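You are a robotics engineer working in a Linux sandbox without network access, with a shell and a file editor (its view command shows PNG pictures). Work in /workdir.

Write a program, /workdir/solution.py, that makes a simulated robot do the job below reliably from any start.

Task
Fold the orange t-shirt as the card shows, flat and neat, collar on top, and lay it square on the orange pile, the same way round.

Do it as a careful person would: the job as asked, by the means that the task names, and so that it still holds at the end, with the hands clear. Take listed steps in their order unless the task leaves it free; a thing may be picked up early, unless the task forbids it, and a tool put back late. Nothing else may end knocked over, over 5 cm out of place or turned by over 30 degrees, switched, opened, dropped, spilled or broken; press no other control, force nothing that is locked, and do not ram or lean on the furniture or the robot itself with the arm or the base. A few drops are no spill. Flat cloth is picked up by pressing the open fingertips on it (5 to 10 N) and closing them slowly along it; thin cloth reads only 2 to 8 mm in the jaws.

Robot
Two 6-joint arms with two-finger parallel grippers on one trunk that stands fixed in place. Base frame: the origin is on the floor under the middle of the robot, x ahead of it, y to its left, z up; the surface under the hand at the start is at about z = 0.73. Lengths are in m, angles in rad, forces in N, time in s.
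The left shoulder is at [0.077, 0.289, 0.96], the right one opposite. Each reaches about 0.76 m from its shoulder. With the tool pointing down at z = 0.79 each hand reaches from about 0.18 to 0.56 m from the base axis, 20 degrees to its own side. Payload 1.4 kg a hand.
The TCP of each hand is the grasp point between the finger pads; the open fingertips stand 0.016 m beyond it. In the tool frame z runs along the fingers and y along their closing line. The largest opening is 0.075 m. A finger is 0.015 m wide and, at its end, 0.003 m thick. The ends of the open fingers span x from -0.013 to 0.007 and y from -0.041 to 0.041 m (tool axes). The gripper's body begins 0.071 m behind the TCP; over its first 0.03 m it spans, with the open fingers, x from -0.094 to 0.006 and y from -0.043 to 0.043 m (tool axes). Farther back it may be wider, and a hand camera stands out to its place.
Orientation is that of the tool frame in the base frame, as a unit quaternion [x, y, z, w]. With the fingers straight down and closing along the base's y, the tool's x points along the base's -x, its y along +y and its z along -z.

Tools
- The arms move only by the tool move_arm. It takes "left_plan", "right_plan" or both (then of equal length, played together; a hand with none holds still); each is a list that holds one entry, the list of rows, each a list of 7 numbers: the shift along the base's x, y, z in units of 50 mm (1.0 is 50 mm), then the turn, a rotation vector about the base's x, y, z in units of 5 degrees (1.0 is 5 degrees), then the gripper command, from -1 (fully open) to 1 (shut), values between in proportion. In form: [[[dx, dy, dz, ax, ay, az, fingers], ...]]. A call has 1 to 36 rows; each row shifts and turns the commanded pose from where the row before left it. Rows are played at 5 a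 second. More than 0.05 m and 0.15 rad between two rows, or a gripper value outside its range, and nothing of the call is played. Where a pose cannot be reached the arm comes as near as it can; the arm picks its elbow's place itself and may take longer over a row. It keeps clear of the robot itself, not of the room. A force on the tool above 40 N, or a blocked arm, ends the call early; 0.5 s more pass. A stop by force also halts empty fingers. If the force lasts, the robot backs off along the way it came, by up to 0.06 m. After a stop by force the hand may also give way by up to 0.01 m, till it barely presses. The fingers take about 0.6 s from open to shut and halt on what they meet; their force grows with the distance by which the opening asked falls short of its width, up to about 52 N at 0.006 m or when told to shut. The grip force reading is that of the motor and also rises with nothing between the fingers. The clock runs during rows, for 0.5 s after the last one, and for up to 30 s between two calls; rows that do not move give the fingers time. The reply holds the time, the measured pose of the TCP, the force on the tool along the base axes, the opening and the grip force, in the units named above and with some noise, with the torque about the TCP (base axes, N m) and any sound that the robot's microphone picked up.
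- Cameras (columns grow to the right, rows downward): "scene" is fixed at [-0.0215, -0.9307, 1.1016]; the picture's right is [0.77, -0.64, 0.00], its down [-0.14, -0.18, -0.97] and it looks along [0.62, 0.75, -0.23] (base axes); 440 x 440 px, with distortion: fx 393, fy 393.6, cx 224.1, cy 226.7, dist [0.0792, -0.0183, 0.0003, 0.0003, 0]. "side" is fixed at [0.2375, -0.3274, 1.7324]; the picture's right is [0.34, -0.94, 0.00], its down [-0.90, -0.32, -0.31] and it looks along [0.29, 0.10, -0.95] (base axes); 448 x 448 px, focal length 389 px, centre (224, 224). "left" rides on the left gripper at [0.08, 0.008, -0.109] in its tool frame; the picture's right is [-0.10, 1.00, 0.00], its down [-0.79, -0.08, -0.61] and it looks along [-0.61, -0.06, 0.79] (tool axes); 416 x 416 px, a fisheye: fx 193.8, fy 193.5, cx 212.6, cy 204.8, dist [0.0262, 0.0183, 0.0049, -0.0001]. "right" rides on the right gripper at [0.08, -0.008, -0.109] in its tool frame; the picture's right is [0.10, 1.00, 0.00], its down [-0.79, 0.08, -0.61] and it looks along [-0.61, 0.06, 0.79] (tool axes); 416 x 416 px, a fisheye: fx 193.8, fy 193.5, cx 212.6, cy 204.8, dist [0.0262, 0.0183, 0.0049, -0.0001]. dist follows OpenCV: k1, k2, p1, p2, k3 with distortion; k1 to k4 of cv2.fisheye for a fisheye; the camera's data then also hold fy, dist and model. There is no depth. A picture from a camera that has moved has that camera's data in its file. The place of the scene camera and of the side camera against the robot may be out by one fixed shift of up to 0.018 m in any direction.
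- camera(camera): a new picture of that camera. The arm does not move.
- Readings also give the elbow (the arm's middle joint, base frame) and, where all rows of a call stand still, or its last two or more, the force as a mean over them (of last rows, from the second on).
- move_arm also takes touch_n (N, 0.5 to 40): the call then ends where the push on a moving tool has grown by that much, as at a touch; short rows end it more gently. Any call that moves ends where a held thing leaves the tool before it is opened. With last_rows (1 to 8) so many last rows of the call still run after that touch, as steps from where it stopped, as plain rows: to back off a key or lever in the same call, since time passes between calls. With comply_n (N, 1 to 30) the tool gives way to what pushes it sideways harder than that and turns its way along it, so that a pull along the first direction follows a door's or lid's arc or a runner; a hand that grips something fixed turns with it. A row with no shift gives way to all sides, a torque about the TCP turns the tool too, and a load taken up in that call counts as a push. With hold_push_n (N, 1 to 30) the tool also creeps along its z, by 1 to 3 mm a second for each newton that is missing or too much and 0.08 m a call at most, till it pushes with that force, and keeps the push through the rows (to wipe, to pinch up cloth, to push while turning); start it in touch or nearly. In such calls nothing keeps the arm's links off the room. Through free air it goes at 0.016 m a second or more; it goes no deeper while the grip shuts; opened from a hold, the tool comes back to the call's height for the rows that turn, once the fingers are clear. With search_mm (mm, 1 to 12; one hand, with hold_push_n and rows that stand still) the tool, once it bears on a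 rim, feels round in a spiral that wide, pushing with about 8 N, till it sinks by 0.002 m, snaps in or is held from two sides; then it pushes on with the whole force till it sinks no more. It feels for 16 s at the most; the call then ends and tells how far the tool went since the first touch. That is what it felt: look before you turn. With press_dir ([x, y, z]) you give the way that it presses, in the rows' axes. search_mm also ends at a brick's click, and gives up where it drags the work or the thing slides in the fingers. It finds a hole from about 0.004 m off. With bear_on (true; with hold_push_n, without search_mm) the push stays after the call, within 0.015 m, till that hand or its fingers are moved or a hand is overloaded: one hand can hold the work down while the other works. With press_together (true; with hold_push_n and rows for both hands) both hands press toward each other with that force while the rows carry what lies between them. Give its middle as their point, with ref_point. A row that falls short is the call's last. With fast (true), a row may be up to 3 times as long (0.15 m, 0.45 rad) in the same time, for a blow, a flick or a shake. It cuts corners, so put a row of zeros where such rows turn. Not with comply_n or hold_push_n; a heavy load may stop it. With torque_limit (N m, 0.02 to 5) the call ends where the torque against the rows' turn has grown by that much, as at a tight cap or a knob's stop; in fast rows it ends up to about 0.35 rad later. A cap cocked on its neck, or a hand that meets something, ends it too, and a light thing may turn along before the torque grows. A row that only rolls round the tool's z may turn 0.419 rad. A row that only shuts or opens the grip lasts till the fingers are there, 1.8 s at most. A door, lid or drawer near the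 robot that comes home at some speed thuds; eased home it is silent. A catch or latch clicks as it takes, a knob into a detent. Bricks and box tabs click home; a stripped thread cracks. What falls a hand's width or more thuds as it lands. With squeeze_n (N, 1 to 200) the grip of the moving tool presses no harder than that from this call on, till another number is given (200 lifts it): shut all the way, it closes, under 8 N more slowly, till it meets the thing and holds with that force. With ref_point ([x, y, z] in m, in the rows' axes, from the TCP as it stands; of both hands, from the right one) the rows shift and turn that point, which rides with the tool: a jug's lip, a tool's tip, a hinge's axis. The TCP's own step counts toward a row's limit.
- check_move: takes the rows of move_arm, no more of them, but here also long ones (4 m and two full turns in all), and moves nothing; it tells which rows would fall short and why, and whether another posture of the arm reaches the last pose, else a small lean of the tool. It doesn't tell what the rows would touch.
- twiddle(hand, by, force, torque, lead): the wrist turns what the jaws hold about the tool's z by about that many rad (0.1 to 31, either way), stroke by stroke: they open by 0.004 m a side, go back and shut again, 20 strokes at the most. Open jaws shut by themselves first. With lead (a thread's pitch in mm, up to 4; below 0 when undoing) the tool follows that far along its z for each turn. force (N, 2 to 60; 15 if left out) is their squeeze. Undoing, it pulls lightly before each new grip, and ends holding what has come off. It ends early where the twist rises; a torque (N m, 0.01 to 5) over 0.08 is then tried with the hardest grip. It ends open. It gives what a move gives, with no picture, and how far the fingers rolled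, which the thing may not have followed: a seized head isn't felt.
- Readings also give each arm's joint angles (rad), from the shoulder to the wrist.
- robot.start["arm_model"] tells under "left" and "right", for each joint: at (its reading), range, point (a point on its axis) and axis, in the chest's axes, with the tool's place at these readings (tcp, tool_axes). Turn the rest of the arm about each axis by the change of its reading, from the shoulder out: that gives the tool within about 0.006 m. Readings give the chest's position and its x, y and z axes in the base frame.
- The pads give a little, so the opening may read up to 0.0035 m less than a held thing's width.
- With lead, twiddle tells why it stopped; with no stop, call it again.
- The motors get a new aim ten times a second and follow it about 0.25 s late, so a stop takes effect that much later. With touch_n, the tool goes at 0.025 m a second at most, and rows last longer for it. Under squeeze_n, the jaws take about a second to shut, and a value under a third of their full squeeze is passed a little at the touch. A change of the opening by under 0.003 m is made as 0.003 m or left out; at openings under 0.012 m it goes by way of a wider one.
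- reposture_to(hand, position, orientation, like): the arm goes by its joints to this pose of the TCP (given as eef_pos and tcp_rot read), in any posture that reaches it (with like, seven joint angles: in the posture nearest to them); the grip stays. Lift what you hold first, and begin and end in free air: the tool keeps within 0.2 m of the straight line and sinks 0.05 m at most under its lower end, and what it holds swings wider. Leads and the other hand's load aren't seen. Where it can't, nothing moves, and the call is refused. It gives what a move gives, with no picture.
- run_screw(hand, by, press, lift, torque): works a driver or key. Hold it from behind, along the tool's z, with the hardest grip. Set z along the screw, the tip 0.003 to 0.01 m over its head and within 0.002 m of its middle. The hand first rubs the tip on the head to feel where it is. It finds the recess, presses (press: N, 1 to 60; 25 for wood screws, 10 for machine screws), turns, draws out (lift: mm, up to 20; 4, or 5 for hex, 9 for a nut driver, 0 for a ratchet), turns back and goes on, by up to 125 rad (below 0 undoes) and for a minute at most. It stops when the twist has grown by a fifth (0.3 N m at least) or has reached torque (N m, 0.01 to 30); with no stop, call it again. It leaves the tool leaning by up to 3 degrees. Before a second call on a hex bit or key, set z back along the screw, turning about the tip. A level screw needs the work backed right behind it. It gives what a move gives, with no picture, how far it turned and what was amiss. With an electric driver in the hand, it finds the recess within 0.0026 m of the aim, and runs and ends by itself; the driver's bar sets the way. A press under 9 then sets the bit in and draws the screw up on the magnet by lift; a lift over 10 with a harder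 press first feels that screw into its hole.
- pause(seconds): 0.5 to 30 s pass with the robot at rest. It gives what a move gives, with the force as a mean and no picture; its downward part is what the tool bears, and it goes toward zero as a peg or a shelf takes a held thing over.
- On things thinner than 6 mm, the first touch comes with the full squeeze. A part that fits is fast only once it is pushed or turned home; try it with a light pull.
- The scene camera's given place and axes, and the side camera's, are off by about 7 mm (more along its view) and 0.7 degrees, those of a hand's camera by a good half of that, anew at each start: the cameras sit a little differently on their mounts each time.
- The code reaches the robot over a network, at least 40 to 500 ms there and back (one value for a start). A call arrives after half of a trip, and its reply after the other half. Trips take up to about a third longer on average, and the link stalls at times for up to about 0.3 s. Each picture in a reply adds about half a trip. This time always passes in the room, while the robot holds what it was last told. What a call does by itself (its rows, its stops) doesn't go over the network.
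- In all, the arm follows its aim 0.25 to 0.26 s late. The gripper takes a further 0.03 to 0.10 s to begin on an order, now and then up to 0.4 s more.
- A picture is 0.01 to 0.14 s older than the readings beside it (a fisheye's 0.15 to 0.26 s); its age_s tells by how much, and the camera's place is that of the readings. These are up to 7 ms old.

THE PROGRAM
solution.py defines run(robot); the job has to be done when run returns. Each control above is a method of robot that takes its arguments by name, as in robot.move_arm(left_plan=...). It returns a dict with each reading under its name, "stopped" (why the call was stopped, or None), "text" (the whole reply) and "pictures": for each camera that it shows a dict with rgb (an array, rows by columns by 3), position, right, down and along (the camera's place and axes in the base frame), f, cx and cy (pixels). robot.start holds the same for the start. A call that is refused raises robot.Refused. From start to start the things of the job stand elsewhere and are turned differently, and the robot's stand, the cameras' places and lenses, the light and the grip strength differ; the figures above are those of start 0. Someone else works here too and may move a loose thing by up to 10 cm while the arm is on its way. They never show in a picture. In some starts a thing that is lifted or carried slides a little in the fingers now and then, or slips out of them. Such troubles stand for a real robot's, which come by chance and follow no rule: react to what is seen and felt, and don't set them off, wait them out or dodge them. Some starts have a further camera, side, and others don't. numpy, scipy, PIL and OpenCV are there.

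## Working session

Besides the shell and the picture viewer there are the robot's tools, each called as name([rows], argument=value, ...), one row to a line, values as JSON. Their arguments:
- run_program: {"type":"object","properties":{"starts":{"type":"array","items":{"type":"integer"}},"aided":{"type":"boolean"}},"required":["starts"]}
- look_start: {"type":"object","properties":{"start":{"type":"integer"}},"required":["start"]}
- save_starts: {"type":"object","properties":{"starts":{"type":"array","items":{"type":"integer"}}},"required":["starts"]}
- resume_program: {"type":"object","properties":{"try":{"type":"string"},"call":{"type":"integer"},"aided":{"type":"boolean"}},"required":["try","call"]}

Start 0 reads:
time: 0.0
left_eef_pos: [0.3184, 0.096, 0.9782]
left_tcp_rot: [0.005, 1.0, -0.006, 0.0]
left_force: [-1.0, 0.2, -0.2]
left_moment: [-0.03, 0.05, 0.0]
left_grip_width: 0.0751
left_finger_force: 0.0
left_joint angles: [0.59, 0.351, 0.0, 1.417, 1.365, 1.56, 0.581]
left_elbow: [0.152, 0.2381, 1.2082]
right_eef_pos: [0.3014, -0.1431, 0.9837]
right_tcp_rot: [-0.001, 1.0, 0.005, -0.001]
right_force: [-0.6, -0.1, -0.2]
right_moment: [-0.02, -0.02, 0.01]
right_grip_width: 0.0751
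right_finger_force: 0.0
right_joint angles: [0.497, 0.202, 0.0, 1.588, 1.349, 1.56, 0.496]
right_elbow: [0.124, -0.2648, 1.219]
chest position: [0.0, 0.0001, 0.96]
chest axes: [[1.0, -0.0004, 0.0], [0.0004, 1.0, 0.0], [0.0, 0.0, 1.0]]
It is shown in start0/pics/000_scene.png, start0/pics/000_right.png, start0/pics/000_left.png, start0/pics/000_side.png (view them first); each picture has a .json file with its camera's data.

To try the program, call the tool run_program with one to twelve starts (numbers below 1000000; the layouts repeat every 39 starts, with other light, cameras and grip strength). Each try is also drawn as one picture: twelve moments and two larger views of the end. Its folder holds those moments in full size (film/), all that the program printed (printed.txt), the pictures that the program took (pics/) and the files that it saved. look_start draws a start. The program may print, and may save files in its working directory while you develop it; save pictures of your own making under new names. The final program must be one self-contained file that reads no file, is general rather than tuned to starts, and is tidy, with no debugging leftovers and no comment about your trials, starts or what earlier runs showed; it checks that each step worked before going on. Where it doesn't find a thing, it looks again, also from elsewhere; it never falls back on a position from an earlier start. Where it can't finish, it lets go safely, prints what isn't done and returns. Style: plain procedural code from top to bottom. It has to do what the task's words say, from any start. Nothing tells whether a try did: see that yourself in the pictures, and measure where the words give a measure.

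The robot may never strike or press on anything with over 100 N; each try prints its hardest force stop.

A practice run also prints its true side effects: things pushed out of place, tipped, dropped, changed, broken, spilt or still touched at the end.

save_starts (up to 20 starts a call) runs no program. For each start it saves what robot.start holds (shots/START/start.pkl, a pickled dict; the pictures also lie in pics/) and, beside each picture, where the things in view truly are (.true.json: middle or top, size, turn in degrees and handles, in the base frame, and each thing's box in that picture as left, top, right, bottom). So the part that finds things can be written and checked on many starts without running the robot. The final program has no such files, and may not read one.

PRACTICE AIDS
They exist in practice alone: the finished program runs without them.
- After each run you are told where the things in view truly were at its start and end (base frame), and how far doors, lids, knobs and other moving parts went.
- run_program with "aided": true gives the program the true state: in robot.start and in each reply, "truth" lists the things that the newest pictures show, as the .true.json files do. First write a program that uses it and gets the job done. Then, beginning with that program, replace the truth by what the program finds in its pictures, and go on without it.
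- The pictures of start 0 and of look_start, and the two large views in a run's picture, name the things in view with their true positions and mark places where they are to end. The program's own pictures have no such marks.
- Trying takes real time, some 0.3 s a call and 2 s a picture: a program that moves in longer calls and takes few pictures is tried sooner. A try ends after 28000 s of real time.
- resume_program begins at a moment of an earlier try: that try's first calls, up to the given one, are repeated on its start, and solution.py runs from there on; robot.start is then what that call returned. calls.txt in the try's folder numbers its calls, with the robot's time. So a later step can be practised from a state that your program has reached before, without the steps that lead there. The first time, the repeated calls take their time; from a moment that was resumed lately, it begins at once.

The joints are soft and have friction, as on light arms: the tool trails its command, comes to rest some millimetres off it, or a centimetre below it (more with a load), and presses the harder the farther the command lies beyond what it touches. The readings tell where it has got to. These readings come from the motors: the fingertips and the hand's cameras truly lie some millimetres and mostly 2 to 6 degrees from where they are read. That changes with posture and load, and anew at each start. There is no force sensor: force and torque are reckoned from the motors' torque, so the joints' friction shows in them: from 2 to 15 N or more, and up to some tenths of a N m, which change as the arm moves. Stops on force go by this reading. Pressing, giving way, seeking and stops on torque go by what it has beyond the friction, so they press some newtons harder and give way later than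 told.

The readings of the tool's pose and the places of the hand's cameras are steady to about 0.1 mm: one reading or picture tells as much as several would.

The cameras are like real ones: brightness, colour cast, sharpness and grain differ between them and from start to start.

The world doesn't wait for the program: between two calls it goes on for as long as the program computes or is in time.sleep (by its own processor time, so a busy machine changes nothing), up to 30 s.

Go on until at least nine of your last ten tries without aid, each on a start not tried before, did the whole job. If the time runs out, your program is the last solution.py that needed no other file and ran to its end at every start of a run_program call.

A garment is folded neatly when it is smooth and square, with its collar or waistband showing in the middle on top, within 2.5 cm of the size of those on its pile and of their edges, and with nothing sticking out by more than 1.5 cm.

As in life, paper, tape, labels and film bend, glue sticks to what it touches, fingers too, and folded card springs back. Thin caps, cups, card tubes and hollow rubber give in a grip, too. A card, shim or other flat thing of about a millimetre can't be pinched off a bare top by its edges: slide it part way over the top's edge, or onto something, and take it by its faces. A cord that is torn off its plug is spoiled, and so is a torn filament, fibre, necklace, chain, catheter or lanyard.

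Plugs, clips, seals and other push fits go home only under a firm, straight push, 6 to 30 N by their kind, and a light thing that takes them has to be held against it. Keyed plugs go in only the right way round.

```bash
cd /workdir; ls -laR . | head -60; nproc; free -g; python3 -c "import cv2, scipy, numpy, sys; print(cv2.__version__, scipy.__version__, numpy.__version__, sys.version)"; pip list 2>/dev/null
```

```text
.:
total 16
drwxr-xr-x  4 agent agent 4096 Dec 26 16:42 .
drwxr-xr-x 22 root  root  4096 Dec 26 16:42 ..
drwxr-xr-x  2 agent agent 4096 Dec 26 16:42 pics
drwxr-xr-x  3 agent agent 4096 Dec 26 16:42 start0

./pics:
total 8
drwxr-xr-x 2 agent agent 4096 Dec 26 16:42 .
drwxr-xr-x 4 agent agent 4096 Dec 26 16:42 ..

./start0:
total 12
drwxr-xr-x 3 agent agent 4096 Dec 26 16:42 .
drwxr-xr-x 4 agent agent 4096 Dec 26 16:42 ..
drwxr-xr-x 2 agent agent 4096 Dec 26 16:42 pics

./start0/pics:
total 1076
drwxr-xr-x 2 agent agent   4096 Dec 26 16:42 .
drwxr-xr-x 3 agent agent   4096 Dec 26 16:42 ..
-rw-r--r-- 1 agent agent    274 Jan  1  1970 000_left.json
-rw-r--r-- 1 agent agent 239312 Jan  1  1970 000_left.png
-rw-r--r-- 1 agent agent    275 Jan  1  1970 000_right.json
-rw-r--r-- 1 agent agent 226917 Jan  1  1970 000_right.png
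-rw-r--r-- 1 agent agent    277 Jan  1  1970 000_scene.json
-rw-r--r-- 1 agent agent 280205 Jan  1  1970 000_scene.png
-rw-r--r-- 1 agent agent    197 Jan  1  1970 000_side.json
-rw-r--r-- 1 agent agent 321442 Jan  1  1970 000_side.png
2
               total        used        free      shared  buff/cache   available
Mem:               3           0           3           0           0           3
Swap:              0           0           0
4.12.0 1.16.1 2.3.5 3.13.15 (main, Aug  5 2026, 12:25:43) [GCC 15.3.0]
```

View /workdir/start0/pics/000_scene.png

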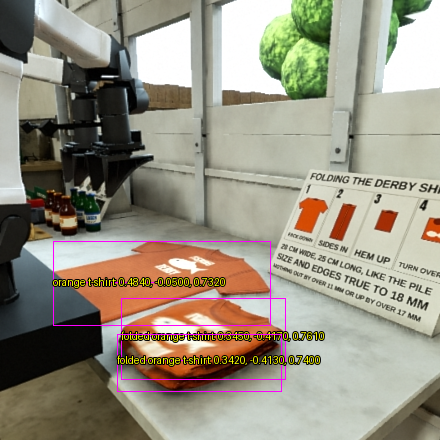

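View /workdir/start0/pics/000_side.png

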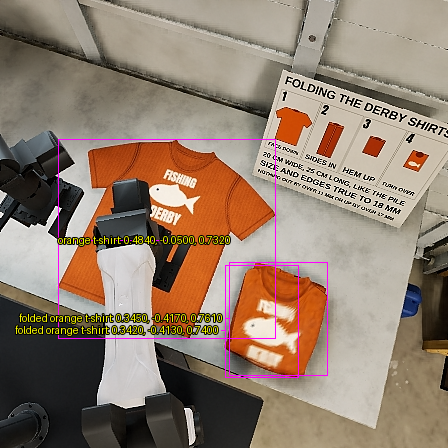

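View /workdir/start0/pics/000_left.png

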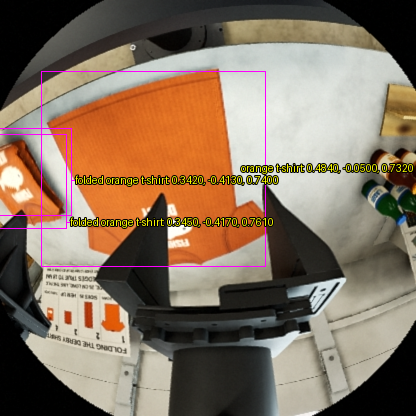

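View /workdir/start0/pics/000_right.png

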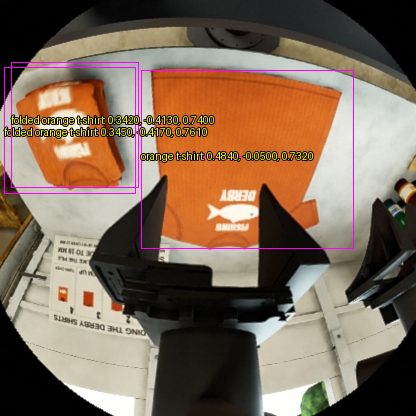

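```bash
cd /workdir; cat start0/pics/*.json; python3 -c "
from PIL import Image
a=Image.open('start0/pics/000_scene.png').crop((260,160,440,340)).resize((900,900),Image.LANCZOS)
b=Image.open('start0/pics/000_side.png').crop((245,55,448,240)).resize((990,900),Image.LANCZOS)
c=Image.new('RGB',(1890,900));c.paste(a,(0,0));c.paste(b,(900,0));c.save('/tmp/card.png')"
```

```text
{"position": [0.2381, 0.1049, 1.087], "right": [0.1077, 0.9941, -0.0135], "down": [0.7861, -0.0768, 0.6134], "along": [0.6087, -0.0766, -0.7897], "f": 193.8, "cx": 212.6, "cy": 204.8, "fy": 193.5, "dist": [0.0262, 0.0183, 0.0049, -0.0001], "model": "fisheye", "age_s": 0.17}{"position": [0.2216, -0.1519, 1.0935], "right": [-0.0986, 0.9951, 0.0091], "down": [0.7888, 0.0726, 0.6103], "along": [0.6066, 0.0673, -0.7922], "f": 193.8, "cx": 212.6, "cy": 204.8, "fy": 193.5, "dist": [0.0262, 0.0183, 0.0049, -0.0001], "model": "fisheye", "age_s": 0.195}{"position": [-0.0215, -0.9307, 1.1016], "right": [0.7725, -0.635, 0.0], "down": [-0.1442, -0.1755, -0.9739], "along": [0.6184, 0.7523, -0.2271], "f": 393.0, "cx": 224.1, "cy": 226.7, "fy": 393.6, "dist": [0.0792, -0.0183, 0.0003, 0.0003, 0], "model": "radial", "age_s": 0.062}{"position": [0.2375, -0.3274, 1.7324], "right": [0.341, -0.9401, 0.0], "down": [-0.895, -0.3246, -0.3058], "along": [0.2875, 0.1043, -0.9521], "f": 389.2, "cx": 224.0, "cy": 224.0, "age_s": 0.099}
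```

View /tmp/card.png

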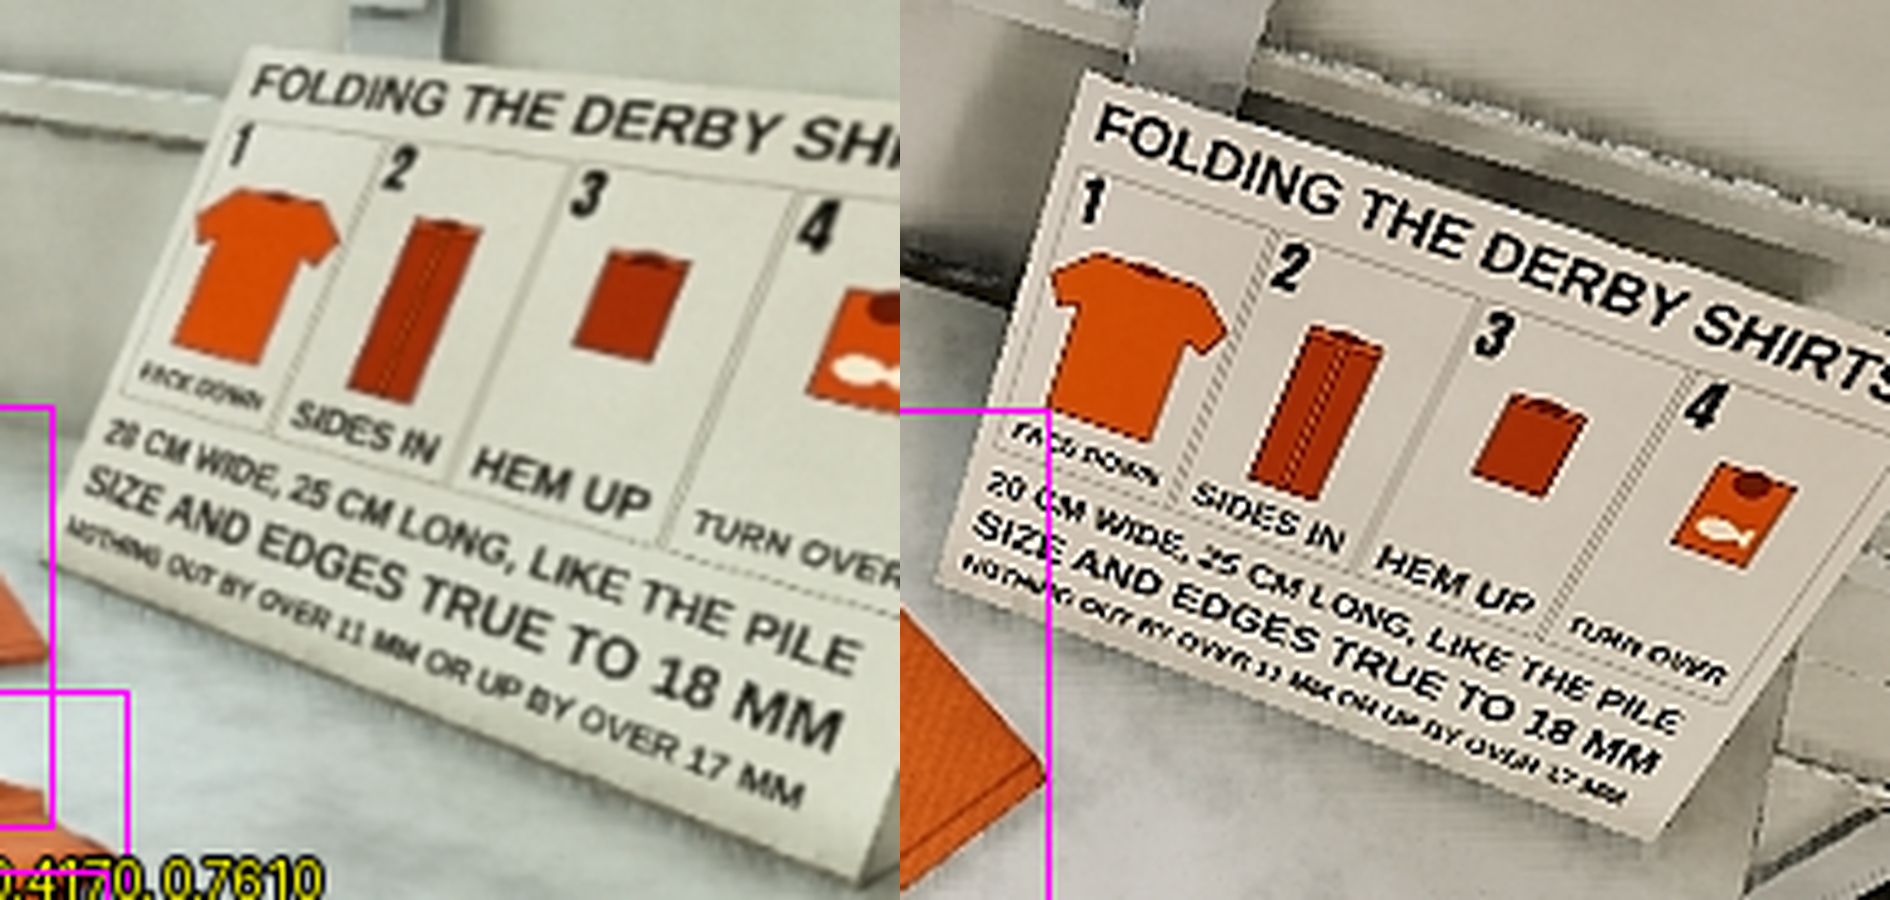

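save_starts(starts=[0,1,2,3,4,5,6,7,8,9,10,11,12,13,14,15,16,17,18,19])

```text
shots/0: start.pkl, pics/000_scene.true.json, pics/000_right.true.json, pics/000_left.true.json, pics/000_side.true.json
shots/1: start.pkl, pics/000_scene.true.json, pics/000_right.true.json, pics/000_left.true.json, pics/000_side.true.json
shots/2: start.pkl, pics/000_scene.true.json, pics/000_right.true.json, pics/000_left.true.json, pics/000_side.true.json
shots/3: start.pkl, pics/000_scene.true.json, pics/000_right.true.json, pics/000_left.true.json, pics/000_side.true.json
shots/4: start.pkl, pics/000_scene.true.json, pics/000_right.true.json, pics/000_left.true.json, pics/000_side.true.json
shots/5: start.pkl, pics/000_scene.true.json, pics/000_right.true.json, pics/000_left.true.json, pics/000_side.true.json
shots/6: start.pkl, pics/000_scene.true.json, pics/000_right.true.json, pics/000_left.true.json, pics/000_side.true.json
shots/7: start.pkl, pics/000_scene.true.json, pics/000_right.true.json, pics/000_left.true.json, pics/000_side.true.json
shots/8: start.pkl, pics/000_scene.true.json, pics/000_right.true.json, pics/000_left.true.json, pics/000_side.true.json
shots/9: start.pkl, pics/000_scene.true.json, pics/000_right.true.json, pics/000_left.true.json, pics/000_side.true.json
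shots/10: start.pkl, pics/000_scene.true.json, pics/000_right.true.json, pics/000_left.true.json, pics/000_side.true.json
shots/11: start.pkl, pics/000_scene.true.json, pics/000_right.true.json, pics/000_left.true.json, pics/000_side.true.json
shots/12: start.pkl, pics/000_scene.true.json, pics/000_right.true.json, pics/000_left.true.json, pics/000_side.true.json
shots/13: start.pkl, pics/000_scene.true.json, pics/000_right.true.json, pics/000_left.true.json, pics/000_side.true.json
shots/14: start.pkl, pics/000_scene.true.json, pics/000_right.true.json, pics/000_left.true.json, pics/000_side.true.json
shots/15: start.pkl, pics/000_scene.true.json, pics/000_right.true.json, pics/000_left.true.json, pics/000_side.true.json
shots/16: start.pkl, pics/000_scene.true.json, pics/000_right.true.json, pics/000_left.true.json, pics/000_side.true.json
shots/17: start.pkl, pics/000_scene.true.json, pics/000_right.true.json, pics/000_left.true.json, pics/000_side.true.json
shots/18: start.pkl, pics/000_scene.true.json, pics/000_right.true.json, pics/000_left.true.json, pics/000_side.true.json
shots/19: start.pkl, pics/000_scene.true.json, pics/000_right.true.json, pics/000_left.true.json, pics/000_side.true.json
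```

```bash
cd /workdir; cat shots/0/pics/000_side.true.json; echo; ls shots/0/pics; python3 -c "
import pickle,pprint
s=pickle.load(open('shots/0/start.pkl','rb'))
for k,v in s.items():
    if k=='pictures':
        for c,p in v.items(): print(c,{a:(b if a!='rgb' else b.shape) for a,b in p.items()})
    else: print(k,v)
"
python3 -c "
import pickle,cv2,numpy as np
ims=[]
for i in range(20):
    s=pickle.load(open(f'shots/{i}/start.pkl','rb'))
    im=cv2.resize(s['pictures']['side']['rgb'],(400,400))
    cv2.putText(im,str(i),(5,25),0,0.9,(255,255,0),2)
    ims.append(im)
g=np.vstack([np.hstack(ims[i*5:i*5+5]) for i in range(4)])
cv2.imwrite('/tmp/g.png',g[:,:,::-1])
"
```

```text
{"time_s": 0.0, "things": [{"name": "orange t-shirt", "centre": [0.484, -0.05, 0.732], "corners": [[0.224, -0.232, 0.733], [0.611, -0.325, 0.733], [0.611, 0.224, 0.733], [0.224, 0.132, 0.732]], "top_z": 0.737, "own_corners": [[0.224, 0.132, 0.732], [0.224, -0.232, 0.733], [0.611, -0.325, 0.733], [0.611, 0.224, 0.733]], "lies_open": 1.0, "neck": [0.708, -0.05, 0.732], "box": [58, 139, 275, 338]}, {"name": "folded orange t-shirt", "centre": [0.345, -0.417, 0.761], "size": [0.215, 0.244, 0.021], "yaw": -88.0, "tilt": 0, "foot_top_z": [0.751, 0.771], "box": [229, 262, 327, 375]}, {"name": "folded orange t-shirt", "centre": [0.342, -0.413, 0.74], "size": [0.215, 0.244, 0.021], "yaw": -91.0, "tilt": 0, "foot_top_z": [0.728, 0.752], "box": [225, 265, 298, 377]}]}
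000_left.json
000_left.png
000_left.true.json
000_right.json
000_right.png
000_right.true.json
000_scene.json
000_scene.png
000_scene.true.json
000_side.json
000_side.png
000_side.true.json
stopped None
text time: 0.0
left_eef_pos: [0.3184, 0.096, 0.9782]
left_tcp_rot: [0.005, 1.0, -0.006, 0.0]
left_force: [-1.0, 0.2, -0.2]
left_moment: [-0.03, 0.05, 0.0]
left_grip_width: 0.0751
left_finger_force: 0.0
left_joint angles: [0.59, 0.351, 0.0, 1.417, 1.365, 1.56, 0.581]
left_elbow: [0.152, 0.2381, 1.2082]
right_eef_pos: [0.3014, -0.1431, 0.9837]
right_tcp_rot: [-0.001, 1.0, 0.005, -0.001]
right_force: [-0.6, -0.1, -0.2]
right_moment: [-0.02, -0.02, 0.01]
right_grip_width: 0.0751
right_finger_force: 0.0
right_joint angles: [0.497, 0.202, 0.0, 1.588, 1.349, 1.56, 0.496]
right_elbow: [0.124, -0.2648, 1.219]
chest position: [0.0, 0.0001, 0.96]
chest axes: [[1.0, -0.0004, 0.0], [0.0004, 1.0, 0.0], [0.0, 0.0, 1.0]]
time 0.0
left_eef_pos [0.3184, 0.096, 0.9782]
left_tcp_rot [0.005, 1.0, -0.006, 0.0]
left_force [-1.0, 0.2, -0.2]
left_moment [-0.03, 0.05, 0.0]
left_grip_width 0.0751
left_finger_force 0.0
left_joint angles [0.59, 0.351, 0.0, 1.417, 1.365, 1.56, 0.581]
left_elbow [0.152, 0.2381, 1.2082]
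right_eef_pos [0.3014, -0.1431, 0.9837]
right_tcp_rot [-0.001, 1.0, 0.005, -0.001]
right_force [-0.6, -0.1, -0.2]
right_moment [-0.02, -0.02, 0.01]
right_grip_width 0.0751
right_finger_force 0.0
right_joint angles [0.497, 0.202, 0.0, 1.588, 1.349, 1.56, 0.496]
right_elbow [0.124, -0.2648, 1.219]
chest position [0.0, 0.0001, 0.96]
chest axes [[1.0, -0.0004, 0.0], [0.0004, 1.0, 0.0], [0.0, 0.0, 1.0]]
scene {'position': array([-0.0215, -0.9307,  1.1016]), 'right': array([ 0.7725, -0.635 ,  0.    ]), 'down': array([-0.1442, -0.1755, -0.9739]), 'along': array([ 0.6184,  0.7523, -0.2271]), 'f': 393.0, 'cx': 224.1, 'cy': 226.7, 'fy': 393.6, 'dist': array([ 0.0792, -0.0183,  0.0003,  0.0003,  0.    ]), 'model': 'radial', 'age_s': 0.062, 'rgb': (440, 440, 3)}
right {'position': array([ 0.2216, -0.1519,  1.0935]), 'right': array([-0.0986,  0.9951,  0.0091]), 'down': array([0.7888, 0.0726, 0.6103]), 'along': array([ 0.6066,  0.0673, -0.7922]), 'f': 193.8, 'cx': 212.6, 'cy': 204.8, 'fy': 193.5, 'dist': array([ 0.0262,  0.0183,  0.0049, -0.0001]), 'model': 'fisheye', 'age_s': 0.195, 'rgb': (416, 416, 3)}
left {'position': array([0.2381, 0.1049, 1.087 ]), 'right': array([ 0.1077,  0.9941, -0.0135]), 'down': array([ 0.7861, -0.0768,  0.6134]), 'along': array([ 0.6087, -0.0766, -0.7897]), 'f': 193.8, 'cx': 212.6, 'cy': 204.8, 'fy': 193.5, 'dist': array([ 0.0262,  0.0183,  0.0049, -0.0001]), 'model': 'fisheye', 'age_s': 0.17, 'rgb': (416, 416, 3)}
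side {'position': array([ 0.2375, -0.3274,  1.7324]), 'right': array([ 0.341 , -0.9401,  0.    ]), 'down': array([-0.895 , -0.3246, -0.3058]), 'along': array([ 0.2875,  0.1043, -0.9521]), 'f': 389.2, 'cx': 224.0, 'cy': 224.0, 'age_s': 0.099, 'rgb': (448, 448, 3)}
arm_model {'left': {'at': [0.5901, 0.35099, 0.0, 1.41791, 1.36502, 1.5605, 0.5805], 'range': [[-2.58309, 3.01942], [-1.53589, 2.05949], [0.0, 0.0], [0.03491, 3.05433], [-1.53589, 1.53589], [0.03491, 3.10669], [-2.05949, 2.05949]], 'point': [[0.06, 0.3, -0.0409], [0.0766, 0.2889, 0.0], [0.0766, 0.2889, 0.0], [0.152, 0.2384, 0.2479], [0.3614, 0.0981, 0.2585], [0.3947, 0.0759, 0.1848], [0.3619, 0.0974, 0.1492]], 'axis': [[0.0, 0.0, -1.0], [0.5564, 0.8309, 0.0], [0.0, 0.0, 0.0], [0.5564, 0.8309, 0.0], [0.5564, 0.8309, 0.0], [0.8309, -0.5564, 0.0077], [-0.0007, 0.0129, 0.9999]], 'slides': [False, False, False, False, False, False, False], 'tcp': [0.318, 0.0961, 0.0182], 'tool_axes': [[-1.0, 0.0095, -0.0008], [0.0095, 0.9999, -0.0129], [0.0007, -0.0129, -0.9999]]}, 'right': {'at': [0.49812, 0.20228, 0.0, 1.58825, 1.34862, 1.56102, 0.49637], 'range': [[-2.58309, 3.01942], [-1.53589, 2.05949], [0.0, 0.0], [0.03491, 3.05433], [-1.53589, 1.53589], [0.03491, 3.10669], [-2.05949, 2.05949]], 'point': [[0.06, -0.3, -0.0409], [0.0776, -0.2904, 0.0], [0.0776, -0.2904, 0.0], [0.1242, -0.2651, 0.2586], [0.3457, -0.1446, 0.2638], [0.3806, -0.1257, 0.1899], [0.3458, -0.1442, 0.1545]], 'axis': [[0.0, 0.0, 1.0], [-0.4778, 0.8785, 0.0], [0.0, 0.0, 0.0], [-0.4778, 0.8785, 0.0], [-0.4778, 0.8785, 0.0], [-0.8785, -0.4778, -0.0024], [-0.0025, 0.0097, -1.0]], 'slides': [False, False, False, False, False, False, False], 'tcp': [0.3015, -0.143, 0.0236], 'tool_axes': [[-1.0, -0.0018, 0.0025], [-0.0017, 1.0, 0.0097], [-0.0025, 0.0097, -1.0]]}}
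```

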